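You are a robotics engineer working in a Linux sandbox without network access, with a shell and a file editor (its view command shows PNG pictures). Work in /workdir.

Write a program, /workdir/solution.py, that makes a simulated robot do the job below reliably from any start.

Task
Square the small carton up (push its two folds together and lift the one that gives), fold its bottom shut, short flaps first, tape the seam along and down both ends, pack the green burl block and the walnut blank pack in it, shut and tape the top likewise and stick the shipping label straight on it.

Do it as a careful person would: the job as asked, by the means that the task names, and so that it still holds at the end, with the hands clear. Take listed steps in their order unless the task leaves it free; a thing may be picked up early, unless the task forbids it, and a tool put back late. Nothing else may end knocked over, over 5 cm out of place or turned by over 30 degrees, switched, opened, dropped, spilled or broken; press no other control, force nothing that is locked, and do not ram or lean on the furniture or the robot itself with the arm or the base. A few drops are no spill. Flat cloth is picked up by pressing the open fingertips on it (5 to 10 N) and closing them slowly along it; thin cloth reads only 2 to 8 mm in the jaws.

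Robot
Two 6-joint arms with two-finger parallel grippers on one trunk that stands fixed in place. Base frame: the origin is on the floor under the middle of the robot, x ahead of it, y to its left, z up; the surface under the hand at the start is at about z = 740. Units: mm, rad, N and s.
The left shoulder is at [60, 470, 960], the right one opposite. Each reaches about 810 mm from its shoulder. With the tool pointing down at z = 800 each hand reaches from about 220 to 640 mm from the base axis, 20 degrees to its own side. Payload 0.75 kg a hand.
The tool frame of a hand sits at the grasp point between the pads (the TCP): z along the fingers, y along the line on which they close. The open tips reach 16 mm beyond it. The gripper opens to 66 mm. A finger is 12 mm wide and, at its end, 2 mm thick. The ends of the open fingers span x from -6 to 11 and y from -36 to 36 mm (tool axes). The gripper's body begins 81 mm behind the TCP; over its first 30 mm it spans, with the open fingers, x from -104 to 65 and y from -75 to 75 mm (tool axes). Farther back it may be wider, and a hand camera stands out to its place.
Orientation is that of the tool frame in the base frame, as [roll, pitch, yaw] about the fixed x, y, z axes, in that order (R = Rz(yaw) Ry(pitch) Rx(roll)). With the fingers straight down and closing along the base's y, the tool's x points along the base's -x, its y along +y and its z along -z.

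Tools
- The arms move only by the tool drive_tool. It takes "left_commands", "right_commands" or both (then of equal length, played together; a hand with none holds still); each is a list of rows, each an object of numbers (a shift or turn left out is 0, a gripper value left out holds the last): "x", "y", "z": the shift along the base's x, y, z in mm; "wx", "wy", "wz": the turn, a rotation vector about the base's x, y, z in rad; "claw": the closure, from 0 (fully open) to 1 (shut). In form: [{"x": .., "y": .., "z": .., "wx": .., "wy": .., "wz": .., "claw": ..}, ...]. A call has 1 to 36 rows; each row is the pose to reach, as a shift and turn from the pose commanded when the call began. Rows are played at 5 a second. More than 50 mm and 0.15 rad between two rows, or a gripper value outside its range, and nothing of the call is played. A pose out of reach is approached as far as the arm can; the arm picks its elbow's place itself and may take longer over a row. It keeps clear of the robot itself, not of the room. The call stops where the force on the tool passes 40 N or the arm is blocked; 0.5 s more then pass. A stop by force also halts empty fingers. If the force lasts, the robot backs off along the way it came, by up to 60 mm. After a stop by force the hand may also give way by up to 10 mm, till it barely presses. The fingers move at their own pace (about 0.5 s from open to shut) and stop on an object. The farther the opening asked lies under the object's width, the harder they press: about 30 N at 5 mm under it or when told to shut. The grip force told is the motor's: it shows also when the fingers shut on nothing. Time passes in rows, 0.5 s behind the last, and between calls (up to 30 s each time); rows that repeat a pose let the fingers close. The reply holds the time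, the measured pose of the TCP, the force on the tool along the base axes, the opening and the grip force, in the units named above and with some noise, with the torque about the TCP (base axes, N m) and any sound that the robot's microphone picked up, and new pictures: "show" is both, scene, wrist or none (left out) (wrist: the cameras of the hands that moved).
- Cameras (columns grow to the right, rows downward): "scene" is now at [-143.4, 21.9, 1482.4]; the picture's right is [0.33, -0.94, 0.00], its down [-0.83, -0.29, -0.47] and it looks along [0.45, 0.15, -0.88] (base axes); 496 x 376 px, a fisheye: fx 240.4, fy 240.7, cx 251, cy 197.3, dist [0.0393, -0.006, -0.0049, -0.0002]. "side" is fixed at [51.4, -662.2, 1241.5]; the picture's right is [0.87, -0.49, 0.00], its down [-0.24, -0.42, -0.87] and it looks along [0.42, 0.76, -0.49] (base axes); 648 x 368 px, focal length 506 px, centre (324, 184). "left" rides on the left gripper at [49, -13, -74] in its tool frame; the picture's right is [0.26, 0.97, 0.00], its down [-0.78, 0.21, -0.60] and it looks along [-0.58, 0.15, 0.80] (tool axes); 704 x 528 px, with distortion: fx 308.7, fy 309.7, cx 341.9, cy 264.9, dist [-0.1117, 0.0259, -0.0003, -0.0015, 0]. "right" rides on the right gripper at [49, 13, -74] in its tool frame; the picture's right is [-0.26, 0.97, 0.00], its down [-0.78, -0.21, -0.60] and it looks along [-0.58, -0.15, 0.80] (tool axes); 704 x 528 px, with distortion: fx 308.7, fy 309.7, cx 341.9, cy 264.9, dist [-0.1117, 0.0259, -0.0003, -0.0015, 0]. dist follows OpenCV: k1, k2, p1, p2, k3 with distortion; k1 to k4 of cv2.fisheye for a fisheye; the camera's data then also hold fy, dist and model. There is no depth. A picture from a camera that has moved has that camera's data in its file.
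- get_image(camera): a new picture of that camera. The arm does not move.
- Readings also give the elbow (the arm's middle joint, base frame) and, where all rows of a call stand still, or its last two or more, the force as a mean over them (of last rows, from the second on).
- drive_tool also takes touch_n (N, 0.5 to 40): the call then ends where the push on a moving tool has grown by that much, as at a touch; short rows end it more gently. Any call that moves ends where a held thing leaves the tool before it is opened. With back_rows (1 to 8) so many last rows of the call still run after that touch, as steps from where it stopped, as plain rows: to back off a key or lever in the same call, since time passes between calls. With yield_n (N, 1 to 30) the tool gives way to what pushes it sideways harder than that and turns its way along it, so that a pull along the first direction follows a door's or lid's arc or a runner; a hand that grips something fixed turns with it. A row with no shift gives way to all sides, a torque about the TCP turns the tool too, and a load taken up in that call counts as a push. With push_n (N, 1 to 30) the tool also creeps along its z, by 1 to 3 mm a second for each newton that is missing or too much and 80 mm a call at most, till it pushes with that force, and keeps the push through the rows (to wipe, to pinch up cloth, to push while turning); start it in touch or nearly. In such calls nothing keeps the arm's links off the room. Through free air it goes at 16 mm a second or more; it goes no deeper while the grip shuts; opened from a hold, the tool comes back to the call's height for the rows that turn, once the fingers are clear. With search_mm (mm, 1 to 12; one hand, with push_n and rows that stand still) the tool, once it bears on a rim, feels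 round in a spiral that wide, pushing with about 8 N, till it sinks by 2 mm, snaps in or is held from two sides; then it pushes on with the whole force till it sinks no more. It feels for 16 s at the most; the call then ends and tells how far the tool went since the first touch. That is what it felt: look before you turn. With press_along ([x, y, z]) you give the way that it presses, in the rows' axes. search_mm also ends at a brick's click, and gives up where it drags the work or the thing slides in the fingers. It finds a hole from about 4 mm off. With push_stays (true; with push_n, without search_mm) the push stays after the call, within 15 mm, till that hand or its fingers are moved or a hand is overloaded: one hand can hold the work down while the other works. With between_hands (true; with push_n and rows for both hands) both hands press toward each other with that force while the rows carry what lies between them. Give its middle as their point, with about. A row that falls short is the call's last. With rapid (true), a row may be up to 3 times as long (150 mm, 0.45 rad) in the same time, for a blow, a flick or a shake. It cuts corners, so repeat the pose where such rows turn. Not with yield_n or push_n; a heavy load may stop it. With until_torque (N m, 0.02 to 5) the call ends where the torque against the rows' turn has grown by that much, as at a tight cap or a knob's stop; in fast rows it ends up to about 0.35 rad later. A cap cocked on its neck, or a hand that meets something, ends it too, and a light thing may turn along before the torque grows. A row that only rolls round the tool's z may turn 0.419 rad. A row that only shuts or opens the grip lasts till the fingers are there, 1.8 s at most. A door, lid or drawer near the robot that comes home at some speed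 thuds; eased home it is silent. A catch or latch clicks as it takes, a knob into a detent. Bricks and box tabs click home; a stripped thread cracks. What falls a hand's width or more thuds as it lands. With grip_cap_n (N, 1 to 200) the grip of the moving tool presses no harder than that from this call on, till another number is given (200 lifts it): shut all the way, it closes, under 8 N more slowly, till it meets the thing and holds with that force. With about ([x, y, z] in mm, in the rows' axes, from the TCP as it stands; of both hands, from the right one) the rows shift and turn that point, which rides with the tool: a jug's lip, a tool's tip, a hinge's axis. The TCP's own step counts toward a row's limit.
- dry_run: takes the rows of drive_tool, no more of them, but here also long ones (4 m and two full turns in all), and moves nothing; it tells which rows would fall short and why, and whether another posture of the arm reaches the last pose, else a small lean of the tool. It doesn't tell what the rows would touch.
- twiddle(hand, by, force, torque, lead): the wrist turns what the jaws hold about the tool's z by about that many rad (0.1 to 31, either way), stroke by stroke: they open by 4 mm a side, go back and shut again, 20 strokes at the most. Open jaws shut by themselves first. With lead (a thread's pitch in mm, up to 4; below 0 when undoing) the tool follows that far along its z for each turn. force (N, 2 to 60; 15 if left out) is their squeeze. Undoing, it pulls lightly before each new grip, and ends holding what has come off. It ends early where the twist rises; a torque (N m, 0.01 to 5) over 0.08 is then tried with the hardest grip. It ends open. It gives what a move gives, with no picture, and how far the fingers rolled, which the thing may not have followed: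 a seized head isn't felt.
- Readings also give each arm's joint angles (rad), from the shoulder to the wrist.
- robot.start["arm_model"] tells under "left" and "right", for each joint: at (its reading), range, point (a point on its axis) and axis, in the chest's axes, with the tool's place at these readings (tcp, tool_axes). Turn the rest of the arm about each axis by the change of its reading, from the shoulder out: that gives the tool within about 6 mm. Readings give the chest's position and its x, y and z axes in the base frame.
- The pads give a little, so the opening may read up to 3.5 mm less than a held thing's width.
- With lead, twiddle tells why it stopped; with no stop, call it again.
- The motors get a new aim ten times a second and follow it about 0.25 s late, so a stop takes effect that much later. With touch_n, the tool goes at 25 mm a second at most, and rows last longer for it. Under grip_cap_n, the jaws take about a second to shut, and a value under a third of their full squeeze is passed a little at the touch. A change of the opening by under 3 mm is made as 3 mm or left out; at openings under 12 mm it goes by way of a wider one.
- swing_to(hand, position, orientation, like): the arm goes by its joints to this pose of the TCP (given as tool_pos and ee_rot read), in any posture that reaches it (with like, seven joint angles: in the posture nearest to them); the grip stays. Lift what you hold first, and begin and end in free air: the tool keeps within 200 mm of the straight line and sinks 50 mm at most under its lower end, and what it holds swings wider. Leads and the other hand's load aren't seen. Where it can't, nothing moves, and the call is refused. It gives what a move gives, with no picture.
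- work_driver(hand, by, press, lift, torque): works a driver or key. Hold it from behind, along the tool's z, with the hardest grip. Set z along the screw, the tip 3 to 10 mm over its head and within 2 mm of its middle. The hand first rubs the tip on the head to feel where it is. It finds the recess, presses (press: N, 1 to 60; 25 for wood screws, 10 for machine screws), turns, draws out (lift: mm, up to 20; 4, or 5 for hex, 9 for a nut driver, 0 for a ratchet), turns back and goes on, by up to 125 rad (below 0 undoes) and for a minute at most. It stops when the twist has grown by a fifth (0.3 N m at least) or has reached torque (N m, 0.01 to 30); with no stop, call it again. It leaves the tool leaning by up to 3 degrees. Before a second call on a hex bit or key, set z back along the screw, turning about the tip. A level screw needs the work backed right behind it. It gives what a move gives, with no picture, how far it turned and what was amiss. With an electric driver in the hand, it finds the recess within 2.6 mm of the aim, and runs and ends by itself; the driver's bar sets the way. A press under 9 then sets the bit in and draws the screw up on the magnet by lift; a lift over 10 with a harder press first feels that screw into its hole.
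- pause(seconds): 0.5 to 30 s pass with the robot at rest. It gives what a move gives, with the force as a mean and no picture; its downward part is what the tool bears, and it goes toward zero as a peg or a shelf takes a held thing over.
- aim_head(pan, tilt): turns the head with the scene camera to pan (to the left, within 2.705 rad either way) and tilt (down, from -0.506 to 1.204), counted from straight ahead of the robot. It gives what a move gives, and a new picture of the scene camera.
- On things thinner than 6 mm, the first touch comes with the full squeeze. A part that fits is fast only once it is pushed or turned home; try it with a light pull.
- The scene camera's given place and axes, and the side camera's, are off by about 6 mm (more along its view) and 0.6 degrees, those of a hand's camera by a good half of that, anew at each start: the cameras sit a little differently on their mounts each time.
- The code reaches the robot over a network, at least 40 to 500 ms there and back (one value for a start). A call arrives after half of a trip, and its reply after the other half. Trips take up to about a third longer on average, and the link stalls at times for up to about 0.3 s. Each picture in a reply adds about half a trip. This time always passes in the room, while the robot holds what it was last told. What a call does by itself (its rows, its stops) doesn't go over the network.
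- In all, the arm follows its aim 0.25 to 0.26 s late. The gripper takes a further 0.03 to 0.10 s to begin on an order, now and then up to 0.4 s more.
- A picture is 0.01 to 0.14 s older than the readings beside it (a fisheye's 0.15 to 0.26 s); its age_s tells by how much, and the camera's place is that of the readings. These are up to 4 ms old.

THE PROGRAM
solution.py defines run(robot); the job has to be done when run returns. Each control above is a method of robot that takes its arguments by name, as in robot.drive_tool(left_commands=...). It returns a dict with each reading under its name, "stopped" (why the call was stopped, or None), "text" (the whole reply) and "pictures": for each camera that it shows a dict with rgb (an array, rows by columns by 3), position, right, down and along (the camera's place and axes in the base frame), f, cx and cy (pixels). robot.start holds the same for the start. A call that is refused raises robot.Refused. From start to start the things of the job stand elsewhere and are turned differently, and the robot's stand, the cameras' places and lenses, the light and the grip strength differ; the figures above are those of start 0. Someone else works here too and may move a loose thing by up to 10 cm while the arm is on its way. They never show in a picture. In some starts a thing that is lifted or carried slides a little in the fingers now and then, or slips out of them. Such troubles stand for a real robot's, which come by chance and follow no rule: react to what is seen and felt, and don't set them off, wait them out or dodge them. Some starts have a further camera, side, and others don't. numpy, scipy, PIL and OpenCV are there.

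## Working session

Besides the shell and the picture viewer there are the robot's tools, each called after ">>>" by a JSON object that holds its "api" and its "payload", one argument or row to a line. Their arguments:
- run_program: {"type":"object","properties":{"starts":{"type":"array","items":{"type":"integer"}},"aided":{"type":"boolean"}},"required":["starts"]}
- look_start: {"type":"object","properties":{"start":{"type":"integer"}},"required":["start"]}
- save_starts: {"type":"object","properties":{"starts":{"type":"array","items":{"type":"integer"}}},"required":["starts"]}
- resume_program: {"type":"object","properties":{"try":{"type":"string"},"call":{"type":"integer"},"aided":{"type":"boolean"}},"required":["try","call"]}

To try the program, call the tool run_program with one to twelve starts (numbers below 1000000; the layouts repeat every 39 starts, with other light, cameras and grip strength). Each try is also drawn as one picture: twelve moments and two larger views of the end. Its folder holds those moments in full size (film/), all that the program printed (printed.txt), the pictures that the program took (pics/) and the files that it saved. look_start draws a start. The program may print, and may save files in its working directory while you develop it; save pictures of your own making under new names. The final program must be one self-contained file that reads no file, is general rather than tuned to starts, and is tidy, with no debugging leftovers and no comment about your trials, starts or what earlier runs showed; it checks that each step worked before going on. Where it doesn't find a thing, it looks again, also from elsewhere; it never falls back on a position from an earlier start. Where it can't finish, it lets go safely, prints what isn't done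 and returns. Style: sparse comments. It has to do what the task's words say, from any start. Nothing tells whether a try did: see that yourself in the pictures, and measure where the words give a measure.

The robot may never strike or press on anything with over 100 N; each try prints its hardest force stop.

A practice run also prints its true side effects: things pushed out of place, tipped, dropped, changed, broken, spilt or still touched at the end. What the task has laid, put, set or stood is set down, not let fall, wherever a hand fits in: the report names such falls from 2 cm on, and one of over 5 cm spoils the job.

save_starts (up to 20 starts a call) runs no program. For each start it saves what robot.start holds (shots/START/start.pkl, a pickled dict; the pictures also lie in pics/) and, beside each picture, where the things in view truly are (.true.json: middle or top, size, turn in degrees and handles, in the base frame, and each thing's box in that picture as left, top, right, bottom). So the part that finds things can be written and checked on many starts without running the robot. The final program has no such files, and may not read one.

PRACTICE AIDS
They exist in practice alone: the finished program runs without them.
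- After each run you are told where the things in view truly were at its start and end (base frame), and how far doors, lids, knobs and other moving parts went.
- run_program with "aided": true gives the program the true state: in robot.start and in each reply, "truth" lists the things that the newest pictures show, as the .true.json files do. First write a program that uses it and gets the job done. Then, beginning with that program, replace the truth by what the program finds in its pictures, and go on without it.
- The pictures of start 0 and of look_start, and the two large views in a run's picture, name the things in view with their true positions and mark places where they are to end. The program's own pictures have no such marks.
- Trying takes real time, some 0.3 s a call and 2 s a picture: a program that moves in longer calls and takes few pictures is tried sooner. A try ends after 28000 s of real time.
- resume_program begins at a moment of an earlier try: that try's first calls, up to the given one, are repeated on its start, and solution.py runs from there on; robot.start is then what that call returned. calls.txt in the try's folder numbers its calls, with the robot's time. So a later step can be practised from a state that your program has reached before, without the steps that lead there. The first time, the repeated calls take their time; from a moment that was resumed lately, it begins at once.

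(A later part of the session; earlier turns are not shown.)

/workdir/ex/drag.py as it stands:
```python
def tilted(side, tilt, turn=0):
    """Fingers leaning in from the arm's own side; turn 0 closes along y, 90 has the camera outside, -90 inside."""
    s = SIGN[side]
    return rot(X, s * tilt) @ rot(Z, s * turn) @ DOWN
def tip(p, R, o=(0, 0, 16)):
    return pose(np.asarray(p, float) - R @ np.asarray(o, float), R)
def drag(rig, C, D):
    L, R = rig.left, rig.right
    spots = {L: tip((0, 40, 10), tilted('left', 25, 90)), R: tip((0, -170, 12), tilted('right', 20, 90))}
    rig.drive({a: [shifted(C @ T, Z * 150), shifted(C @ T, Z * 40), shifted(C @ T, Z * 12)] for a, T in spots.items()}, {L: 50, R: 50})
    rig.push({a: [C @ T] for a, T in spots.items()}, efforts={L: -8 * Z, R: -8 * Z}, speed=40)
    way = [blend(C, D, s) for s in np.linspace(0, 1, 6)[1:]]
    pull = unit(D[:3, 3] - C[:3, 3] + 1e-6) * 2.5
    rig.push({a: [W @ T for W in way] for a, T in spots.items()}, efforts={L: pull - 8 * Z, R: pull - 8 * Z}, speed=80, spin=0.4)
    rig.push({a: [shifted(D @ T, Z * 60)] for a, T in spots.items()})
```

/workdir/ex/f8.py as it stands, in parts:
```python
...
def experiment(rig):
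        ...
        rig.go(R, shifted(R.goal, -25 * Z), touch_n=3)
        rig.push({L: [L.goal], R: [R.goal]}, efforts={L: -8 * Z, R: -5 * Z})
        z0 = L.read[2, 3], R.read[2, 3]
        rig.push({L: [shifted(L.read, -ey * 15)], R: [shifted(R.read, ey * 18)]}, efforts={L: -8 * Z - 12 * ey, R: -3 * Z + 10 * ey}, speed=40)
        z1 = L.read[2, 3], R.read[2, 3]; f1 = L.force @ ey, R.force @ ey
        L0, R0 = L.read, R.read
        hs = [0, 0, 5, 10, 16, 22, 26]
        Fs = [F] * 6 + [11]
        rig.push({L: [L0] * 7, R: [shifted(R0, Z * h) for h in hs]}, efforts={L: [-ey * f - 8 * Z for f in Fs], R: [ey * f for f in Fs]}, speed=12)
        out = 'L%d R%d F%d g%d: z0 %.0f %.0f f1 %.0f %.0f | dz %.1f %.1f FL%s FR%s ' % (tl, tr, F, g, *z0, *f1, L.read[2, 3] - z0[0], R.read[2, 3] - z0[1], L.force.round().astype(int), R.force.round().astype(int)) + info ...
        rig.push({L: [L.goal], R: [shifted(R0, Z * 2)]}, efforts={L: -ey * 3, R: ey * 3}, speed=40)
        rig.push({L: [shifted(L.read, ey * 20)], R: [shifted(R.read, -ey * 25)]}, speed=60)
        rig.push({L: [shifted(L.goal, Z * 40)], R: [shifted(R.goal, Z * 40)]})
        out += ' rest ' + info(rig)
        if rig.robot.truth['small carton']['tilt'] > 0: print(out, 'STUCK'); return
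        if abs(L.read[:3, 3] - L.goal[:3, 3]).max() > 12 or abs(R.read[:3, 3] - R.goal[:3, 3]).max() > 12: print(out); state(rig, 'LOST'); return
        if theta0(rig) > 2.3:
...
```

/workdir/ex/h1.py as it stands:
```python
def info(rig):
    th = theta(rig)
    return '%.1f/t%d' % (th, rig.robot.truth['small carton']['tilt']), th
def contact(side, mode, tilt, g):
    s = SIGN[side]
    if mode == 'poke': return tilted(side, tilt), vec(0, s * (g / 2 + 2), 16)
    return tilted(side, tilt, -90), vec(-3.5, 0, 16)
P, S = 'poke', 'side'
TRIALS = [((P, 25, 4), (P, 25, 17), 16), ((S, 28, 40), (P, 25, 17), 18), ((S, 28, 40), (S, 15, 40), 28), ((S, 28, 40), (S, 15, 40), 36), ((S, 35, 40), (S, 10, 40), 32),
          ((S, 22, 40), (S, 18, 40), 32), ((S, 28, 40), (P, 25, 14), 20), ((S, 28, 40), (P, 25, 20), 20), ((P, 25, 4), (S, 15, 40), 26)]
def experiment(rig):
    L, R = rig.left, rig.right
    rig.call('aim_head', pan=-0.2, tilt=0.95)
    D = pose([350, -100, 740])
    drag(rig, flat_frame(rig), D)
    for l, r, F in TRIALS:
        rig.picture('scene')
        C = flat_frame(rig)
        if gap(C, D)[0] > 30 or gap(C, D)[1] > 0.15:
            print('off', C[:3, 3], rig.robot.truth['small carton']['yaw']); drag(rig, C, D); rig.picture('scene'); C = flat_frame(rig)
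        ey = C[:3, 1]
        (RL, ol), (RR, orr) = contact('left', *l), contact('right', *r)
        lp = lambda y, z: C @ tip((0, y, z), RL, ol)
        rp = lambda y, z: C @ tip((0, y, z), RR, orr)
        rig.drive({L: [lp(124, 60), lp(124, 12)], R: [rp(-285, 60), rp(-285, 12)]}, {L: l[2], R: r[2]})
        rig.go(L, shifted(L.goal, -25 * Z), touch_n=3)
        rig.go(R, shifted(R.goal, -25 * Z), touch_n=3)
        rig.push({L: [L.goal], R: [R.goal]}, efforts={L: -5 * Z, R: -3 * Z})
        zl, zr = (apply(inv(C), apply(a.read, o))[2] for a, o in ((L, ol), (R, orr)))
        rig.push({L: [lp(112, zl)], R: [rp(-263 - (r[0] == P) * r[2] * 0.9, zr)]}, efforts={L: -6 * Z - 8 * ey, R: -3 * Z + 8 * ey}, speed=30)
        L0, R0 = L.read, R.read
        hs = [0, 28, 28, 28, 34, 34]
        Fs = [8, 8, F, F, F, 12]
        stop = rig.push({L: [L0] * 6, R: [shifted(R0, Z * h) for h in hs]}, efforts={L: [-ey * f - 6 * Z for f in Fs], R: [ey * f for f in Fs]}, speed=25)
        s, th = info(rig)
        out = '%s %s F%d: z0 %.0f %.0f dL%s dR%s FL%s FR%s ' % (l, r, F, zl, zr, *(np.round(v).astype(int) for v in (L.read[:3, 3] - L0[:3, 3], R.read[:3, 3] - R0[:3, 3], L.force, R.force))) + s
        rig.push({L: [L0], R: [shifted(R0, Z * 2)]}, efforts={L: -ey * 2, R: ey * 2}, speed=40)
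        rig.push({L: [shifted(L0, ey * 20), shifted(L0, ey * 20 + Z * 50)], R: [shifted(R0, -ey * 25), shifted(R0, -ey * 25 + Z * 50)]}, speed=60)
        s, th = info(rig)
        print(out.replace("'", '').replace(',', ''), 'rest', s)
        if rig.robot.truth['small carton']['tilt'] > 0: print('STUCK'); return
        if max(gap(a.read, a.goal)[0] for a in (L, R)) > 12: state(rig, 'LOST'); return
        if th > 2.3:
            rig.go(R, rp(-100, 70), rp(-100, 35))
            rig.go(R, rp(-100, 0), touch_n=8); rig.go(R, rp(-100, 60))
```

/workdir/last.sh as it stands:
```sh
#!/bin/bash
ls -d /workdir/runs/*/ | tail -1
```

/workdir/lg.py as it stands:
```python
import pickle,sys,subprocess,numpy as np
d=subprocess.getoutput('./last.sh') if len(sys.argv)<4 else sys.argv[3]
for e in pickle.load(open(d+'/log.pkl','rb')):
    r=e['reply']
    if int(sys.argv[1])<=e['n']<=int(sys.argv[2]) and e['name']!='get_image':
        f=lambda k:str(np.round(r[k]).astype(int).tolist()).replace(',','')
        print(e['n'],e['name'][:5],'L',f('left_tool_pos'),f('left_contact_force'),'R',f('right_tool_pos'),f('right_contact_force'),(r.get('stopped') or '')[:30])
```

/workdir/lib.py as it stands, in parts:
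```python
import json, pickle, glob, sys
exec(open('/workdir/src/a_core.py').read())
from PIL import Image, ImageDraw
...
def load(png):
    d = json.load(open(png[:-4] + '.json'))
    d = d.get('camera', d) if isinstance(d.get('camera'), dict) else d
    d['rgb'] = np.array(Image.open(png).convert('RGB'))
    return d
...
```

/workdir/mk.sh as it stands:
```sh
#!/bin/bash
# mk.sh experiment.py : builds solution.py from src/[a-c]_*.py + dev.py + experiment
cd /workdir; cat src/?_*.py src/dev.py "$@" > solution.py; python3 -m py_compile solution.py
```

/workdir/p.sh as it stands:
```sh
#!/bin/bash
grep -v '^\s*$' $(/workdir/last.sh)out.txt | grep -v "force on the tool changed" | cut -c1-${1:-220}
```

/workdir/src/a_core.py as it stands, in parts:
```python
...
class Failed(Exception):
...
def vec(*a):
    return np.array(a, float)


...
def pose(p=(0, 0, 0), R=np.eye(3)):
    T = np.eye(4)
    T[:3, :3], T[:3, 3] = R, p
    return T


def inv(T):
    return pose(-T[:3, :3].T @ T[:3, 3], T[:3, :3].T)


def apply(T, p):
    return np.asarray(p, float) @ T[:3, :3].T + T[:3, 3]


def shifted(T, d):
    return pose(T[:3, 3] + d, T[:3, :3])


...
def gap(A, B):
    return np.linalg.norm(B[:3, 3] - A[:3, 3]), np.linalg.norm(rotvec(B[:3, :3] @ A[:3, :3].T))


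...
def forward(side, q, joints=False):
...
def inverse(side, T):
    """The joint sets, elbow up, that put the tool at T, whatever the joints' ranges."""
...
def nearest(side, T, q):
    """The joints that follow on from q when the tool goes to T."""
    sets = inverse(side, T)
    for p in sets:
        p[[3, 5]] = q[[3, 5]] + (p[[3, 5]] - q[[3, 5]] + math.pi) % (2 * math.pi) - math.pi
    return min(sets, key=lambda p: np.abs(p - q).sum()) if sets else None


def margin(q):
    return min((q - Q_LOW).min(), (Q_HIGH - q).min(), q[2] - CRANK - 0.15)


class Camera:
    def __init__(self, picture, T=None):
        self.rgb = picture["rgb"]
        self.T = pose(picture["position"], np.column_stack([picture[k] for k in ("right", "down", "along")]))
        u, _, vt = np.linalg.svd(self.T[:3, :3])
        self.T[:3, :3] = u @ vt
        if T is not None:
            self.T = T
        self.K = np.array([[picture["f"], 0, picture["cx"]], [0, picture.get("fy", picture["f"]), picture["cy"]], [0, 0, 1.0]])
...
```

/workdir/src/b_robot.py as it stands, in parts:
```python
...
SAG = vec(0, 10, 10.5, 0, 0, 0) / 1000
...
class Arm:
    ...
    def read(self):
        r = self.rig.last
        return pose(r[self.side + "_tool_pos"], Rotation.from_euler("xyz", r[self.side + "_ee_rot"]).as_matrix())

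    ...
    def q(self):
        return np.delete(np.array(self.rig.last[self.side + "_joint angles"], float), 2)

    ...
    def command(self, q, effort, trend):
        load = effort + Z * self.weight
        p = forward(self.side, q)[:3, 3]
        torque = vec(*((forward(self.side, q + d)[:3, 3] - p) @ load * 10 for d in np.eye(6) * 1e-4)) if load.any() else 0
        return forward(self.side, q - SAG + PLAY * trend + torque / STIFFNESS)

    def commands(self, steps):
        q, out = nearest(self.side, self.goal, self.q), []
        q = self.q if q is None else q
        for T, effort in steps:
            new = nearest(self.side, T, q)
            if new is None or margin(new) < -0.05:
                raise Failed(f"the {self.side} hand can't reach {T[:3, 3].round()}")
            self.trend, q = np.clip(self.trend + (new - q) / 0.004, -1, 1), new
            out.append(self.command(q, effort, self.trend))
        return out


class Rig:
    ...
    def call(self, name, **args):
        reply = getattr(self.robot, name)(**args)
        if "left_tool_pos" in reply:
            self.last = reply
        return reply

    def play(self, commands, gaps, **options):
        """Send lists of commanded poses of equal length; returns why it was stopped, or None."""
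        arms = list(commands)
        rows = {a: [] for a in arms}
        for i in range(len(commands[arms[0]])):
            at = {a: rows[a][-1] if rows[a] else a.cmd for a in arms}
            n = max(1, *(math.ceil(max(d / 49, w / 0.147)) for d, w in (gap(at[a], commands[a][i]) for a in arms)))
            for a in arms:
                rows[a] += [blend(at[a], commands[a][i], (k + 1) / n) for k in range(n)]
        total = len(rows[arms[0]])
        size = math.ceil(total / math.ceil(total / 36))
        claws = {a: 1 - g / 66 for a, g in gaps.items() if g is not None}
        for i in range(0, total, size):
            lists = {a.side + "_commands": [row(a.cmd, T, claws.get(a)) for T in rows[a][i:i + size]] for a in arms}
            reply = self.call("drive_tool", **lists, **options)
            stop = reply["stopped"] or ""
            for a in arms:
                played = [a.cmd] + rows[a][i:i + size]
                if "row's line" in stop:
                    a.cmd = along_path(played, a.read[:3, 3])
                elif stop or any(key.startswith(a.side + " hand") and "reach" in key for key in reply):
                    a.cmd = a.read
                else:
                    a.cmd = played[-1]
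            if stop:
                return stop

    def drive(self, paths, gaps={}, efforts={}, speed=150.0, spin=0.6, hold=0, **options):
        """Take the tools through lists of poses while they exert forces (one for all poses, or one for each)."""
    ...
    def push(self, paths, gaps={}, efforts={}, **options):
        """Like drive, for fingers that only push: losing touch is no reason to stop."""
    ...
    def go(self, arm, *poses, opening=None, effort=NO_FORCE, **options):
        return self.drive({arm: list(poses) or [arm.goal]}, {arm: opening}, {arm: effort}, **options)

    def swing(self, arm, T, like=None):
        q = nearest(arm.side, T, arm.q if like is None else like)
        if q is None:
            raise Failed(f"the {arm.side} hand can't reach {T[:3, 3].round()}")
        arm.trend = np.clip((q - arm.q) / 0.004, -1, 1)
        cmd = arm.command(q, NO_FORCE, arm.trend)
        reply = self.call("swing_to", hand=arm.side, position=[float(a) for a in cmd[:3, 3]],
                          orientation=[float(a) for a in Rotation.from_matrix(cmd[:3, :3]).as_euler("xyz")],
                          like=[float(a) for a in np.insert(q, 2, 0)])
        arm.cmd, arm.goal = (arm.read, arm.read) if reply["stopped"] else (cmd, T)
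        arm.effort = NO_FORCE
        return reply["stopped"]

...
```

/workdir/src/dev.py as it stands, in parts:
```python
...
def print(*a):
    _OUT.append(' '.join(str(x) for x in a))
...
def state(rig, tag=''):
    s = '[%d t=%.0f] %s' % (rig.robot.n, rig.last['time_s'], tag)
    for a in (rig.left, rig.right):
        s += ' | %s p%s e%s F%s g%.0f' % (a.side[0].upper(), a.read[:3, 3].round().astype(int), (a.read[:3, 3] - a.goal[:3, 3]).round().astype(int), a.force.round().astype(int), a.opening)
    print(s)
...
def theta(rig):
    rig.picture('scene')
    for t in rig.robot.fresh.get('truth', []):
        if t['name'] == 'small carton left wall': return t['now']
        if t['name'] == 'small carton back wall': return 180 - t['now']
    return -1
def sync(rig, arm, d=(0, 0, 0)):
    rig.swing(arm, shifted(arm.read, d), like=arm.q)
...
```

View /workdir/runs/031_start32/film.png

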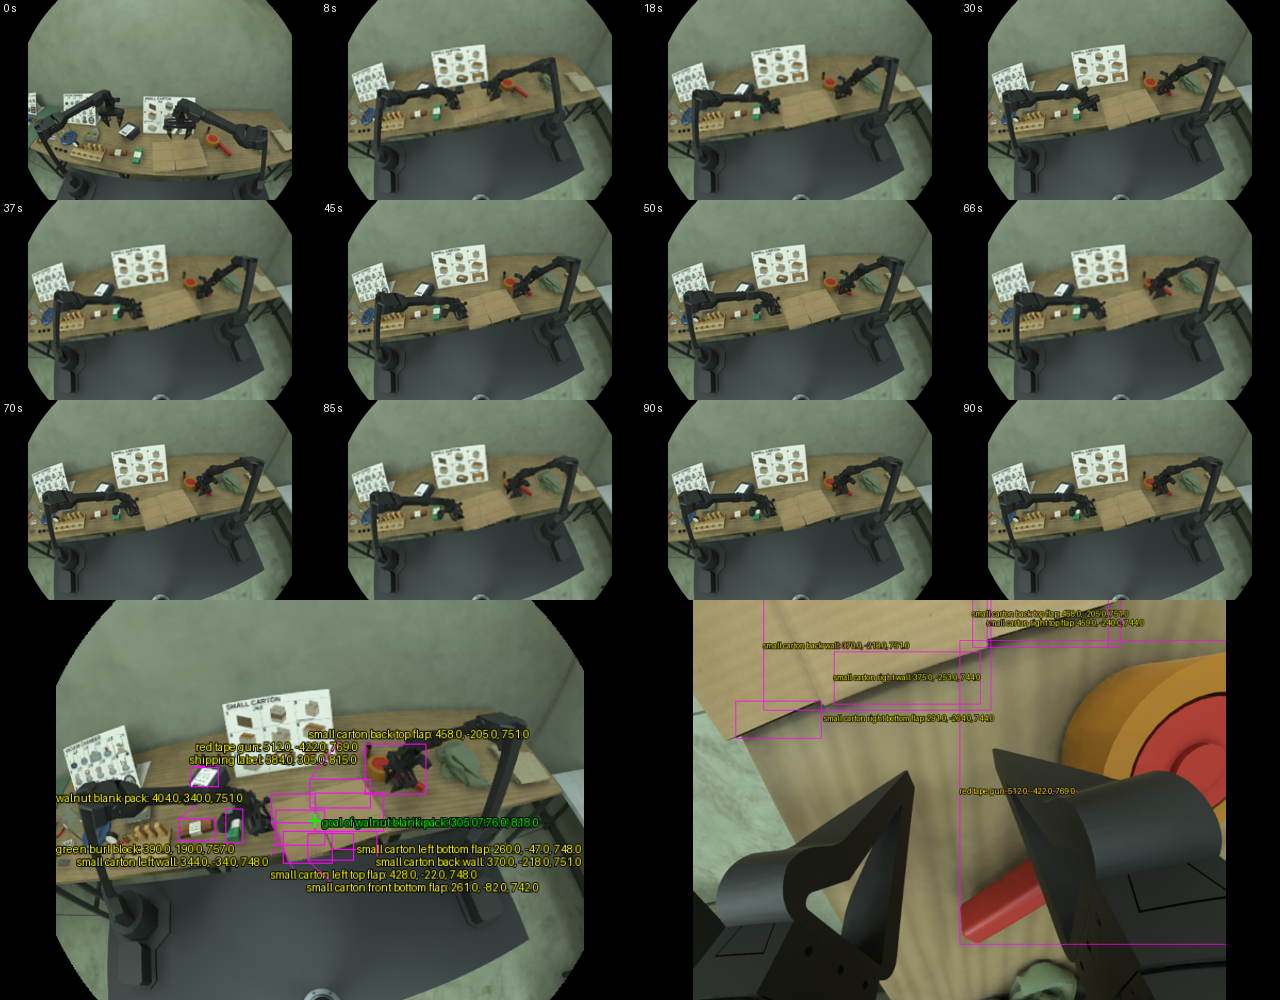

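```bash
cd /workdir && python3 - <<'E'
s=open('src/b_robot.py').read()
s=s.replace('''    def swing(self, arm''','''    def travel(self, targets, gaps={}, speed=200.0):
        """Go by the joints to poses in free air, each in the plainest posture or in a given one."""
        paths = {}
        for a, T in targets.items():
            start = nearest(a.side, a.goal, a.q)
            end = T if np.ndim(T) == 1 else posture(a.side, T)
            paths[a] = [forward(a.side, start + s * (end - start)) for s in np.linspace(0, 1, 9)[1:]]
        return self.drive(paths, gaps, speed=speed)

    def swing(self, arm''')
open('src/b_robot.py','w').write(s)
s=open('src/a_core.py').read()
s=s.replace('''class Camera:''','''def posture(side, T):
    sets = [q for q in inverse(side, T) if margin(q) > 0]
    if not sets:
        raise Failed(f"the {side} hand can't reach {T[:3, 3].round()}")
    return min(sets, key=lambda q: abs(q[3]))


class Camera:''')
open('src/a_core.py','w').write(s)
s=open('ex/drag.py').read()
s=s.replace("    rig.drive({a: [shifted(C @ T, Z * 150), shifted(C @ T, Z * 40), shifted(C @ T, Z * 12)] for a, T in spots.items()}, {L: 50, R: 50})","    rig.travel({a: shifted(C @ T, Z * 120) for a, T in spots.items()}, {L: 50, R: 50})\n    rig.drive({a: [shifted(C @ T, Z * 12)] for a, T in spots.items()})")
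open('ex/drag.py','w').write(s)
s=open('ex/h1.py').read()
s=s.replace("tilted(side, tilt, -90), vec(-3.5, 0, 16)","tilted(side, tilt, s * 90), vec(-s * 3.5, 0, 16)")
a=s.index("        rig.drive({L: [lp(124, 60)"); b=s.index("        L0, R0 = L.read")
s=s[:a]+'''        rig.travel({L: lp(120, 90), R: rp(-275, 90)}, {L: l[2], R: r[2]})
        rig.drive({L: [lp(120, 12)], R: [rp(-275, 16)]})
        rig.go(L, shifted(L.goal, -25 * Z), touch_n=3)
        rig.go(R, shifted(R.goal, -25 * Z), touch_n=3)
        zl, zr = (apply(inv(C), apply(a.read, o))[2] for a, o in ((L, ol), (R, orr)))
        rig.push({L: [L.goal], R: [R.goal]}, efforts={L: -8 * Z, R: -2 * Z})
        rig.push({R: [rp(-243, zr)]}, efforts={R: -2 * Z + 3 * ey}, speed=30)
        rig.push({L: [L.read], R: [R.read]}, efforts={L: -8 * Z - 5 * ey, R: -1 * Z + 8 * ey})
'''+s[b:]
s=s.replace("- 6 * Z for f","- 8 * Z for f").replace("D = pose([350, -100, 740])","D = pose([345, -70, 740])").replace("ey * 20 + Z * 50","ey * 20 + Z * 80").replace("-ey * 25 + Z * 50","-ey * 25 + Z * 80").replace("> 30 or gap(C, D)[1] > 0.15","> 45 or gap(C, D)[1] > 0.2")
open('ex/h1.py','w').write(s)
E
./mk.sh ex/drag.py ex/h1.py
```

```text
(no output)
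```

>>> {"api": "run_program", "payload": {
  "starts": [32],
  "aided": true
}}

```text
start 32: the program ran to its end; ended at 133 s after 70 calls; force stops 0; side effects: none; picture: runs/032_start32/film.png
truly, at the start (base frame, mm): small carton middle [417.0, -20.0, 742.0], turned -84.0 degrees; green burl block middle [390.0, 190.0, 757.0], turned -5.0 degrees; small carton inside top [373.0, -24.0, 818.0], turned -84.0 degrees; walnut blank pack middle [404.0, 340.0, 751.0], turned 96.0 degrees; shipping label middle [584.0, 305.0, 815.0], turned -118.0 degrees; small carton front bottom flap middle [329.0, -29.0, 742.0], turned to 0.0 degrees (shut 90.0, open 0.0); small carton left bottom flap middle [329.0, 6.0, 748.0], turned to 0.0 degrees (shut 90.0, open 0.0); small carton back bottom flap middle [345.0, -178.0, 751.0], turned to 0.0 degrees (shut 90.0, open 0.0); small carton left wall middle [413.0, 15.0, 748.0], turned to 2.0 degrees (shut 90.0, open 0.0); maple pen blank middle [397.0, 465.0, 785.0], turned -90.0 degrees; small carton back wall middle [433.0, -169.0, 751.0], turned to 178.0 degrees (shut 90.0, open 0.0); maple pen blank middle [397.0, 510.0, 785.0], turned -90.0 degrees; label feeder middle [607.0, 292.0, 777.0], turned -118.0 degrees; blue sealing ring middle [331.0, 481.0, 767.0], turned -90.0 degrees; small carton left top flap middle [498.0, 24.0, 748.0], turned to 0.0 degrees (shut 90.0, open 0.0); small carton front top flap middle [505.0, -10.0, 742.0], turned to 0.0 degrees (shut 90.0, open 0.0)
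truly, at the end (base frame, mm): small carton middle [327.0, -27.0, 742.0], turned -74.0 degrees; green burl block middle [390.0, 190.0, 757.0], turned -5.0 degrees; small carton inside top [284.0, -40.0, 818.0], turned -74.0 degrees; walnut blank pack middle [404.0, 340.0, 751.0], turned 96.0 degrees; shipping label middle [584.0, 305.0, 815.0], turned -118.0 degrees; small carton left wall middle [317.0, 7.0, 755.0], turned to 7.3 degrees (shut 90.0, open 0.0); small carton right wall middle [377.0, -205.0, 751.0], turned to 7.3 degrees (shut 90.0, open 0.0); red tape gun middle [506.0, -391.0, 769.0], turned 30.0 degrees; small carton right top flap middle [459.0, -182.0, 751.0], turned to 0.0 degrees (shut 90.0, open 0.0); small carton left bottom flap middle [235.0, -16.0, 755.0], turned to 0.0 degrees (shut 90.0, open 0.0); small carton left top flap middle [399.0, 30.0, 755.0], turned to 0.0 degrees (shut 90.0, open 0.0); small carton back wall middle [367.0, -171.0, 765.0], turned to 172.7 degrees (shut 90.0, open 0.0); small carton right bottom flap middle [296.0, -228.0, 751.0], turned to 0.0 degrees (shut 90.0, open 0.0); small carton back top flap middle [453.0, -146.0, 765.0], turned to 0.0 degrees (shut 90.0, open 0.0); small carton front bottom flap middle [241.0, -52.0, 742.0], turned to 0.0 degrees (shut 90.0, open 0.0); small carton back bottom flap middle [282.0, -195.0, 765.0], turned to 0.0 degrees (shut 90.0, open 0.0)
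truly, parts that move: small carton front bottom flap turns from 90 (shut) to 0 (open) degrees: 0 at the start, 0 to 0 on the way, 0 at the end; small carton left bottom flap turns from 90 (shut) to 0 (open) degrees: 0 at the start, 0 to 0 on the way, 0 at the end; small carton back bottom flap turns from 90 (shut) to 0 (open) degrees: 0 at the start, 0 to 0 on the way, 0 at the end; small carton left wall turns from 90 (shut) to 0 (open) degrees: 2 at the start, 2 to 23.8 on the way, 7.3 at the end; small carton back wall turns from 90 (shut) to 0 (open) degrees: 178 at the start, 156.2 to 178 on the way, 172.7 at the end; small carton left top flap turns from 90 (shut) to 0 (open) degrees: 0 at the start, 0 to 0 on the way, 0 at the end; small carton front top flap turns from 90 (shut) to 0 (open) degrees: 0 at the start, 0 to 0 on the way, 0 at the end; small carton back top flap turns from 90 (shut) to 0 (open) degrees: 0 at the start, 0 to 0 on the way, 0 at the end
```

```bash
cd /workdir && ./p.sh | cut -c1-200; python3 lg.py 8 15
```

```text
(poke 25 4) (poke 25 17) F16: z0 2 11 dL[-4  2  0] dR[ 7  6 39] FL[1 5 2] FR[ 1 -7 -1] 2.8/t6 rest 2.0/t0
(side 28 40) (poke 25 17) F18: z0 1 11 dL[-5 -2  1] dR[ 5  6 40] FL[-1  8  0] FR[ 0 -8  0] 18.4/t0 rest 3.8/t0
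off [367. -30. 740.] -80.0
(side 28 40) (side 15 40) F28: z0 1 5 dL[-16  -1   1] dR[11  7 41] FL[ 0  7 -1] FR[ 0 -6  0] 20.8/t0 rest 5.6/t0
(side 28 40) (side 15 40) F36: z0 1 5 dL[-21  -5   2] dR[22 16 47] FL[-2  3 -1] FR[ 4 -5  1] 23.8/t0 rest 7.3/t0
[70 t=132] LOST | L p[283 115 837] e[-13   4   2] F[-1  0 -1] g40 | R p[ 424 -305  850] e[16  7  3] F[-1  0 -2] g40
8 drive L [352 67 843] [2 -2 -2] R [384 -351 851] [0 1 -2] 
9 drive L [353 68 772] [0 -1 1] R [384 -353 779] [1 0 2] 
10 drive L [354 69 754] [0 -1 4] R [385 -352 778] [1 0 0] stopped in row 1 (left hand): 
11 drive L [354 69 754] [-1 2 5] R [386 -353 761] [1 0 2] stopped in row 1 (right hand):
12 drive L [354 70 754] [1 -3 7] R [390 -350 762] [-1 0 0] 
13 drive L [354 70 754] [0 -1 8] R [386 -322 763] [-1 -3 0] 
14 drive L [353 73 754] [3 0 4] R [392 -318 765] [-1 -6 0] 
15 drive L [349 74 755] [1 5 2] R [398 -312 804] [1 -7 -1] 
```

```bash
cd /workdir && python3 lg.py 58 70; python3 - <<'E'
import pickle
L=pickle.load(open('/workdir/runs/032_start32/log.pkl','rb'))
for e in L:
    if e['n'] in (66,):
        print([k for k in e['reply'] if not k.startswith(('left_','right_'))]); print(e['reply']['text'][:300])
        for s in ('left','right'): print([[round(r[k]) for k in 'xyz'] for r in e['args'][s+'_commands']])
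E
```

```text
59 drive L [313 81 836] [3 -2 0] R [389 -324 852] [3 2 -1] 
60 drive L [312 81 760] [0 1 1] R [391 -326 780] [1 1 1] 
61 drive L [312 80 754] [0 -2 2] R [391 -326 780] [0 0 0] stopped in row 1 (left hand): 
62 drive L [312 80 754] [0 0 1] R [391 -326 760] [-2 -2 8] stopped in row 1 (right hand):
63 drive L [307 83 755] [4 -2 5] R [404 -319 763] [-2 0 1] 
64 drive L [306 84 755] [1 3 10] R [391 -299 762] [3 -4 -1] 
65 drive L [298 91 756] [1 4 5] R [405 -287 767] [-1 -6 0] 
66 drive L [277 86 758] [-2 3 -1] R [427 -271 814] [4 -5 1] 
68 drive L [284 91 758] [0 0 -2] R [425 -278 776] [1 -2 2] 
69 drive L [283 115 837] [-1 0 -1] R [424 -305 850] [-1 0 -2] 
['stopped', 'text', 'time_s', "left joints allow a turn about the tool's z of", "right joints allow a turn about the tool's z of", 'chest position', 'chest axes', 'head pan, tilt', 'truth']
time_s: 127.6
left_tool_pos: [277.0, 86.1, 758.0]
left_ee_rot: [3.072, -0.244, -1.451]
left_contact_force: [-1.5, 3.2, -0.9]
left_moment: [0.11, 0.1, 0.11]
left_finger_gap: 39.4
left_grasp_force: 0.1
left_joint angles: [0.977, 0.564, 0.0, 1.883, 0.346, 0.532, 2.375]
left_elbow: [178.2, 294.9, 1181.9
[[-2, 1, 1], [-4, 1, 2], [-6, 2, 2], [-8, 3, 3], [-8, 3, 3], [-8, 3, 3], [-8, 3, 3], [-8, 3, 3], [-8, 3, 3], [-8, 3, 3], [-9, -2, 7], [-10, -8, 10], [-12, -13, 14], [-13, -18, 17], [-14, -24, 21], [-16, -29, 25], [-17, -34, 28], [-17, -34, 28], [-17, -34, 28], [-17, -34, 28], [-16, -29, 25], [-14, -24, 21], [-13, -18, 17], [-12, -13, 14], [-10, -8, 10], [-9, -2, 7]]
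[[3, 3, 1], [7, 7, 3], [10, 10, 4], [14, 13, 6], [16, 13, 15], [16, 13, 20], [16, 13, 25], [15, 13, 29], [15, 13, 34], [15, 13, 39], [12, 19, 40], [9, 26, 40], [6, 32, 41], [3, 39, 42], [0, 45, 43], [-4, 52, 44], [-7, 58, 45], [-7, 58, 45], [-7, 58, 48], [-7, 58, 51], [-4, 52, 50], [0, 45, 49], [3, 39, 48], [6, 32, 47], [9, 26, 47], [12, 19, 46]]
```

```bash
cd /workdir
python3 - <<'E'
s=open('src/b_robot.py').read()
s=s.replace('''                else:
                    a.cmd = played[-1]
''','''                else:
                    a.cmd = played[-1]
                    if max(gap(T, a.read)[0] for T in played[-1:] + a.strained) > 38 and a.slack():
                        a.cmd = a.read
''') if 0 else s
s=s.replace('''                else:
                    a.cmd = played[-1]
''','''                else:
                    a.cmd = a.read if a.gave_up(played[-1]) else played[-1]
''')
s=s.replace('''    def commands(self, steps):''','''    def gave_up(self, cmd):
        """After lagging far behind, the robot drops its command; the motors' force tells whether it has."""
        felt = self.command(self.q, -self.force - Z * self.weight, 0)[:3, 3] - forward(self.side, self.q - SAG)[:3, 3]
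        told = cmd[:3, 3] - self.read[:3, 3]
        return math.hypot(*told[:2]) > 18 and felt[:2] @ told[:2] < 0.35 * told[:2] @ told[:2]

    def commands(self, steps):''')
open('src/b_robot.py','w').write(s)
s=open('ex/h1.py').read()
a=s.index("TRIALS ="); b=s.index("def experiment")
s=s[:a]+'''TRIALS = [((S, 28, 40), (S, 15, 40), 28), ((S, 28, 40), (S, 15, 40), 22), ((S, 28, 40), (S, 9, 40), 24), ((S, 28, 40), (S, 21, 40), 24), ((S, 38, 40), (S, 15, 40), 24),
          ((S, 20, 40), (S, 15, 40), 24), ((S, 28, 40), (P, 25, 14), 18), ((S, 28, 40), (P, 25, 20), 18), ((S, 38, 40), (P, 25, 17), 18)]
'''+s[b:]
a=s.index("        rig.push({L: [L.read], R: [R.read]}"); b=s.index("        hs = ")
s=s[:a]+'''        yl, yr = (apply(inv(C), apply(a.read, o))[1] for a, o in ((L, ol), (R, orr)))
        L0, R0 = lp(yl, zl), rp(yr, zr)
'''+s[b:]
s=s.replace("        ey = C[:3, 1]\n","        ey = C[:3, 1]; th0 = theta(rig)\n").replace("print(out.replace","print(th0, out.replace")
s=s.replace("            rig.go(R, rp(-100, 70), rp(-100, 35))\n            rig.go(R, rp(-100, 0), touch_n=8); rig.go(R, rp(-100, 60))","            rig.go(R, rp(-100, 70), rp(-100, 35))\n            rig.push({R: [rp(-100, 16), rp(-100, 14)]}, efforts={R: [0 * Z, -12 * Z]}, speed=40); rig.push({R: [rp(-100, 60)]})")
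s=s.replace("state(rig, 'LOST'); return","state(rig, 'LOST'); sync(rig, L); sync(rig, R)")
open('ex/h1.py','w').write(s)
E
./mk.sh ex/drag.py ex/h1.py
```

```text
(no output)
```

>>> {"api": "run_program", "payload": {
  "starts": [32],
  "aided": true
}}

```text
start 32: the program ran to its end; ended at 213 s after 129 calls; force stops 0; side effects: none; picture: runs/033_start32/film.png
truly, at the start (base frame, mm): small carton middle [417.0, -20.0, 742.0], turned -84.0 degrees; green burl block middle [390.0, 190.0, 757.0], turned -5.0 degrees; small carton inside top [373.0, -24.0, 818.0], turned -84.0 degrees; walnut blank pack middle [404.0, 340.0, 751.0], turned 96.0 degrees; shipping label middle [584.0, 305.0, 815.0], turned -118.0 degrees; small carton front bottom flap middle [329.0, -29.0, 742.0], turned to 0.0 degrees (shut 90.0, open 0.0); small carton left bottom flap middle [329.0, 6.0, 748.0], turned to 0.0 degrees (shut 90.0, open 0.0); small carton back bottom flap middle [345.0, -178.0, 751.0], turned to 0.0 degrees (shut 90.0, open 0.0); small carton left wall middle [413.0, 15.0, 748.0], turned to 2.0 degrees (shut 90.0, open 0.0); maple pen blank middle [397.0, 465.0, 785.0], turned -90.0 degrees; small carton back wall middle [433.0, -169.0, 751.0], turned to 178.0 degrees (shut 90.0, open 0.0); maple pen blank middle [397.0, 510.0, 785.0], turned -90.0 degrees; label feeder middle [607.0, 292.0, 777.0], turned -118.0 degrees; blue sealing ring middle [331.0, 481.0, 767.0], turned -90.0 degrees; small carton left top flap middle [498.0, 24.0, 748.0], turned to 0.0 degrees (shut 90.0, open 0.0); small carton front top flap middle [505.0, -10.0, 742.0], turned to 0.0 degrees (shut 90.0, open 0.0)
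truly, at the end (base frame, mm): small carton middle [327.0, -50.0, 742.0], turned -80.0 degrees; green burl block middle [390.0, 190.0, 757.0], turned -5.0 degrees; small carton inside top [284.0, -58.0, 818.0], turned -80.0 degrees; walnut blank pack middle [404.0, 340.0, 751.0], turned 96.0 degrees; shipping label middle [584.0, 305.0, 815.0], turned -118.0 degrees; small carton left wall middle [321.0, -16.0, 748.0], turned to 2.0 degrees (shut 90.0, open 0.0); small carton right wall middle [360.0, -232.0, 744.0], turned to 2.0 degrees (shut 90.0, open 0.0); red tape gun middle [507.0, -393.0, 769.0], turned 30.0 degrees; small carton left top flap middle [405.0, 0.0, 748.0], turned to 0.1 degrees (shut 90.0, open 0.0); small carton left bottom flap middle [238.0, -31.0, 748.0], turned to 0.1 degrees (shut 90.0, open 0.0); small carton right bottom flap middle [277.0, -247.0, 744.0], turned to 0.0 degrees (shut 90.0, open 0.0); small carton back wall middle [354.0, -198.0, 751.0], turned to 178.0 degrees (shut 90.0, open 0.0); small carton front top flap middle [415.0, -34.0, 742.0], turned to 0.1 degrees (shut 90.0, open 0.0); small carton front bottom flap middle [240.0, -66.0, 742.0], turned to 0.2 degrees (shut 90.0, open 0.0); small carton back top flap middle [441.0, -182.0, 751.0], turned to 0.2 degrees (shut 90.0, open 0.0); small carton back bottom flap middle [267.0, -213.0, 751.0], turned to 0.2 degrees (shut 90.0, open 0.0)
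truly, parts that move: small carton front bottom flap turns from 90 (shut) to 0 (open) degrees: 0 at the start, 0 to 0.2 on the way, 0.2 at the end; small carton left bottom flap turns from 90 (shut) to 0 (open) degrees: 0 at the start, 0 to 0.1 on the way, 0.1 at the end; small carton back bottom flap turns from 90 (shut) to 0 (open) degrees: 0 at the start, 0 to 0.2 on the way, 0.2 at the end; small carton left wall turns from 90 (shut) to 0 (open) degrees: 2 at the start, 2 to 12.8 on the way, 2 at the end; small carton back wall turns from 90 (shut) to 0 (open) degrees: 178 at the start, 167.2 to 178 on the way, 178 at the end; small carton left top flap turns from 90 (shut) to 0 (open) degrees: 0 at the start, 0 to 0.1 on the way, 0.1 at the end; small carton front top flap turns from 90 (shut) to 0 (open) degrees: 0 at the start, 0 to 0.1 on the way, 0.1 at the end; small carton back top flap turns from 90 (shut) to 0 (open) degrees: 0 at the start, 0 to 0.2 on the way, 0.2 at the end
```

```bash
cd /workdir && ./p.sh | cut -c1-200
```

```text
2.0 (side 28 40) (side 15 40) F28: z0 1 7 dL[-13 -12   2] dR[ 0 24 52] FL[ 1 -1  0] FR[ 1  1 -1] 2.0/t0 rest 2.0/t0
[19 t=38] LOST | L p[353  90 834] e[0 1 1] F[ 0 -1 -2] g40 | R p[ 383 -331  855] e[ 2  1 13] F[-1  0 -1] g40
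2.0 (side 28 40) (side 15 40) F22: z0 0 4 dL[-3  3  1] dR[ 3  6 38] FL[1 6 2] FR[ 0 -7 -2] 2.0/t5 rest 2.0/t0
2.0 (side 28 40) (side 9 40) F24: z0 0 3 dL[-15  -9   1] dR[ 5 18 41] FL[ 0 -2 -2] FR[ 0  1 -1] 2.0/t0 rest 2.0/t0
2.0 (side 28 40) (side 21 40) F24: z0 1 7 dL[-4  3  0] dR[ 6  9 38] FL[0 4 0] FR[ 2 -6 -1] 12.4/t1 rest 2.0/t0
[60 t=103] LOST | L p[316  73 835] e[3 8 1] F[ 0  0 -2] g40 | R p[ 392 -365  845] e[11  2  4] F[-1  1 -1] g40
2.0 (side 38 40) (side 15 40) F24: z0 2 5 dL[-3  0  1] dR[ 1  5 37] FL[1 6 2] FR[ 1 -7 -1] 2.0/t6 rest 2.0/t0
2.0 (side 20 40) (side 15 40) F24: z0 1 5 dL[-4 -2  0] dR[ 5  2 38] FL[-2  7 -1] FR[ 0 -8 -1] 2.0/t6 rest 2.0/t0
2.0 (side 28 40) (poke 25 14) F18: z0 1 9 dL[-1 -3  1] dR[ 5  2 37] FL[0 7 4] FR[ 2 -7 -1] 2.1/t5 rest 2.0/t0
2.0 (side 28 40) (poke 25 20) F18: z0 1 11 dL[ -8 -13   5] dR[ 2 15 40] FL[-1  0 -1] FR[ 1  0 -2] 2.0/t0 rest 2.0/t0
[114 t=191] LOST | L p[306  88 836] e[0 0 3] F[ 0  1 -2] g40 | R p[ 394 -342  846] e[13 -3  5] F[ 0  0 -2] g20
2.0 (side 38 40) (poke 25 17) F18: z0 1 11 dL[-2  2  1] dR[ 0  5 36] FL[0 6 1] FR[ 0 -6 -2] 2.1/t6 rest 2.0/t0
```

```bash
cd /workdir && python3 - <<'E'
s=open('ex/h1.py').read()
a=s.index("TRIALS ="); b=s.index("def experiment")
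s=s[:a]+'''TRIALS = [((S, 28, 40), (S, 18, 40), 30), ((S, 28, 40), (S, 18, 40), -28), ((S, 28, 40), (P, 25, 17), 22), ((S, 28, 40), (S, 13, 40), 30), ((S, 28, 40), (S, 24, 40), 30),
          ((S, 28, 40), (P, 25, 13), 24), ((S, 38, 40), (S, 18, 40), 30), ((S, 28, 40), (P, 25, 15), -18), ((S, 28, 40), (S, 18, 40), 36)]
'''+s[b:]
a=s.index("        hs = "); b=s.index("        s, th = info(rig)")
s=s[:a]+'''        if F > 0:
            rig.push({L: [L0], R: [R0]}, efforts={L: -ey * F - 8 * Z, R: ey * F - 2 * Z}, speed=25)
            f1 = '%.0f %.0f' % (L.force @ ey, R.force @ ey)
            stop = rig.push({L: [L0], R: [shifted(R0, Z * 30)]}, efforts={L: -ey * F - 8 * Z, R: ey * F}, speed=25)
        else:
            rig.push({L: [L0], R: [R0]}, efforts={L: -ey * 14 - 8 * Z, R: ey * 14 - 2 * Z}, speed=25)
            f1 = '%.0f %.0f' % (L.force @ ey, R.force @ ey)
            hs = [0] * 10 + list(range(3, 31, 3)) + [30] * 4
            r = rig.call('drive_tool', left_commands=[dict(x=0.0, y=0.0, z=0.0)] * len(hs), right_commands=[dict(x=0.0, y=0.0, z=float(h)) for h in hs], push_n=-F, between_hands=True)
            print([(k, r[k]) for k in r if not k.startswith(('left', 'right', 'chest', 'head', 't', 'pic'))])
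'''+s[b:]
s=s.replace("F%d: z0","F%d: f1 %s z0").replace("(l, r, F, zl","(l, rr, F, f1, zl").replace("    for l, r, F in TRIALS:\n","    for l, r, F in TRIALS:\n        rr = r\n")
s=s.replace("        rig.push({L: [L0], R: [shifted(R0, Z * 2)]}","""        if F < 0:
            for a in (L, R): a.cmd = a.command(a.q, -a.force, 0); a.goal, a.effort = a.read, -a.force
        rig.push({L: [L0], R: [shifted(R0, Z * 2)]}""")
s=s.replace("        rig.go(R, shifted(R.goal, -25 * Z), touch_n=3)","        rig.go(R, shifted(R.goal, -25 * Z), touch_n=5)")
s=s.replace("state(rig, 'LOST'); sync","print('LOST'); sync")
open('ex/h1.py','w').write(s)
E
./mk.sh ex/drag.py ex/h1.py
```

```text
(no output)
```

>>> {"api": "resume_program", "payload": {
  "try": "033_start32",
  "call": 1,
  "aided": true
}}

```text
start 32: the program ran to its end; ended at 249 s after 145 calls; force stops 1, the hardest at 40 N; side effects: none; picture: runs/034_start32/film.png
truly, at the start (base frame, mm): small carton middle [417.0, -20.0, 742.0], turned -84.0 degrees; green burl block middle [390.0, 190.0, 757.0], turned -5.0 degrees; small carton inside top [373.0, -24.0, 818.0], turned -84.0 degrees; walnut blank pack middle [404.0, 340.0, 751.0], turned 96.0 degrees; shipping label middle [584.0, 305.0, 815.0], turned -118.0 degrees; small carton front bottom flap middle [329.0, -29.0, 742.0], turned to 0.0 degrees (shut 90.0, open 0.0); small carton left bottom flap middle [329.0, 6.0, 748.0], turned to 0.0 degrees (shut 90.0, open 0.0); small carton back bottom flap middle [345.0, -178.0, 751.0], turned to 0.0 degrees (shut 90.0, open 0.0); small carton left wall middle [413.0, 15.0, 748.0], turned to 2.0 degrees (shut 90.0, open 0.0); maple pen blank middle [397.0, 465.0, 785.0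], turned -90.0 degrees; small carton back wall middle [433.0, -169.0, 751.0], turned to 178.0 degrees (shut 90.0, open 0.0); maple pen blank middle [397.0, 510.0, 785.0], turned -90.0 degrees; label feeder middle [607.0, 292.0, 777.0], turned -118.0 degrees; blue sealing ring middle [331.0, 481.0, 767.0], turned -90.0 degrees; small carton left top flap middle [498.0, 24.0, 748.0], turned to 0.0 degrees (shut 90.0, open 0.0); small carton front top flap middle [505.0, -10.0, 742.0], turned to 0.0 degrees (shut 90.0, open 0.0)
truly, at the end (base frame, mm): small carton middle [351.0, -45.0, 742.0], turned -91.0 degrees; green burl block middle [390.0, 188.0, 757.0], turned -3.0 degrees; small carton inside top [306.0, -45.0, 818.0], turned -91.0 degrees; walnut blank pack middle [404.0, 340.0, 751.0], turned 96.0 degrees; shipping label middle [584.0, 305.0, 815.0], turned -118.0 degrees; small carton back wall middle [349.0, -195.0, 751.0], turned to 178.0 degrees (shut 90.0, open 0.0); small carton back bottom flap middle [260.0, -194.0, 751.0], turned to 0.0 degrees (shut 90.0, open 0.0); small carton back top flap middle [438.0, -196.0, 751.0], turned to 0.0 degrees (shut 90.0, open 0.0); small carton left wall middle [351.0, -10.0, 748.0], turned to 2.0 degrees (shut 90.0, open 0.0); small carton front bottom flap middle [262.0, -44.0, 742.0], turned to 0.0 degrees (shut 90.0, open 0.0); small carton front top flap middle [439.0, -46.0, 742.0], turned to 0.1 degrees (shut 90.0, open 0.0); small carton left bottom flap middle [266.0, -9.0, 748.0], turned to 0.0 degrees (shut 90.0, open 0.0); small carton left top flap middle [436.0, -11.0, 748.0], turned to 0.0 degrees (shut 90.0, open 0.0); red tape gun middle [506.0, -391.0, 769.0], turned 30.0 degrees; label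 feeder middle [607.0, 292.0, 777.0], turned -118.0 degrees; maple pen blank middle [397.0, 465.0, 785.0], turned -90.0 degrees
truly, parts that move: small carton front bottom flap turns from 90 (shut) to 0 (open) degrees: 0 at the start, 0 to 0 on the way, 0 at the end; small carton left bottom flap turns from 90 (shut) to 0 (open) degrees: 0 at the start, 0 to 0 on the way, 0 at the end; small carton back bottom flap turns from 90 (shut) to 0 (open) degrees: 0 at the start, 0 to 0 on the way, 0 at the end; small carton left wall turns from 90 (shut) to 0 (open) degrees: 2 at the start, 2 to 15.9 on the way, 2 at the end; small carton back wall turns from 90 (shut) to 0 (open) degrees: 178 at the start, 164.1 to 178 on the way, 178 at the end; small carton left top flap turns from 90 (shut) to 0 (open) degrees: 0 at the start, 0 to 0 on the way, 0 at the end; small carton front top flap turns from 90 (shut) to 0 (open) degrees: 0 at the start, 0 to 0.1 on the way, 0.1 at the end; small carton back top flap turns from 90 (shut) to 0 (open) degrees: 0 at the start, 0 to 0 on the way, 0 at the end
```

```bash
cd /workdir && ./p.sh | cut -c1-300
```

```text
2.0 (side 28 40) (side 18 40) F30: f1 1 -2 z0 1 6 dL[-25 -28   5] dR[-11  44  48] FL[ 0  1 -1] FR[-1 -1 -2] 2.0/t0 rest 2.0/t0
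LOST
  [32] STOPPED stopped in row 6 (left hand): the force on the tool passed its limit at 40 N (the readings are 
[('stopped', 'stopped in row 6 (left hand): the force on the tool passed its limit at 40 N (the readings are from after the stop); the commanded pose is now the measured one'), ('stops so far', '1, the hardest at 40 N'),
2.0 (side 28 40) (side 18 40) F-28: f1 8 -10 z0 0 6 dL[10 -1  0] dR[8 0 1] FL[1 0 4] FR[ 2 -2  0] 2.0/t0 rest 2.0/t0
2.0 (side 28 40) (poke 25 17) F22: f1 17 -14 z0 1 11 dL[-4 -3  0] dR[ 4  3 34] FL[-2 15  2] FR[  1 -12   0] 15.1/t0 rest 2.0/t0
2.0 (side 28 40) (side 13 40) F30: f1 22 -21 z0 1 4 dL[ 1 -1  1] dR[ 4  3 35] FL[ 0 19  3] FR[  0 -19   0] 13.6/t0 rest 2.0/t0
2.0 (side 28 40) (side 24 40) F30: f1 19 -19 z0 1 7 dL[2 0 0] dR[ 7  6 37] FL[ 0 19  2] FR[  3 -17   1] 15.0/t0 rest 2.0/t0
2.0 (side 28 40) (poke 25 13) F24: f1 18 -19 z0 1 8 dL[6 2 1] dR[ 3  9 39] FL[ 1 16  0] FR[  3 -16   1] 15.7/t0 rest 2.0/t0
2.0 (side 38 40) (side 18 40) F30: f1 1 -0 z0 1 5 dL[-22 -27  13] dR[-9 46 48] FL[-1  0 -1] FR[ 0 -2 -2] 2.0/t0 rest 2.0/t0
LOST
off [338.  10. 740.] -85.0
[('stopped', None), ('stops so far', '1, the hardest at 40 N')]
2.0 (side 28 40) (poke 25 15) F-18: f1 9 -11 z0 1 10 dL[ 1 -1  1] dR[ 3  3 25] FL[-4 24 10] FR[ -1 -17   0] 11.5/t0 rest 2.1/t0
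2.1 (side 28 40) (side 18 40) F36: f1 33 -36 z0 1 5 dL[-1  1  1] dR[ 2  6 34] FL[ 1 30  4] FR[ -1 -28   3] 15.9/t0 rest 2.5/t0
```

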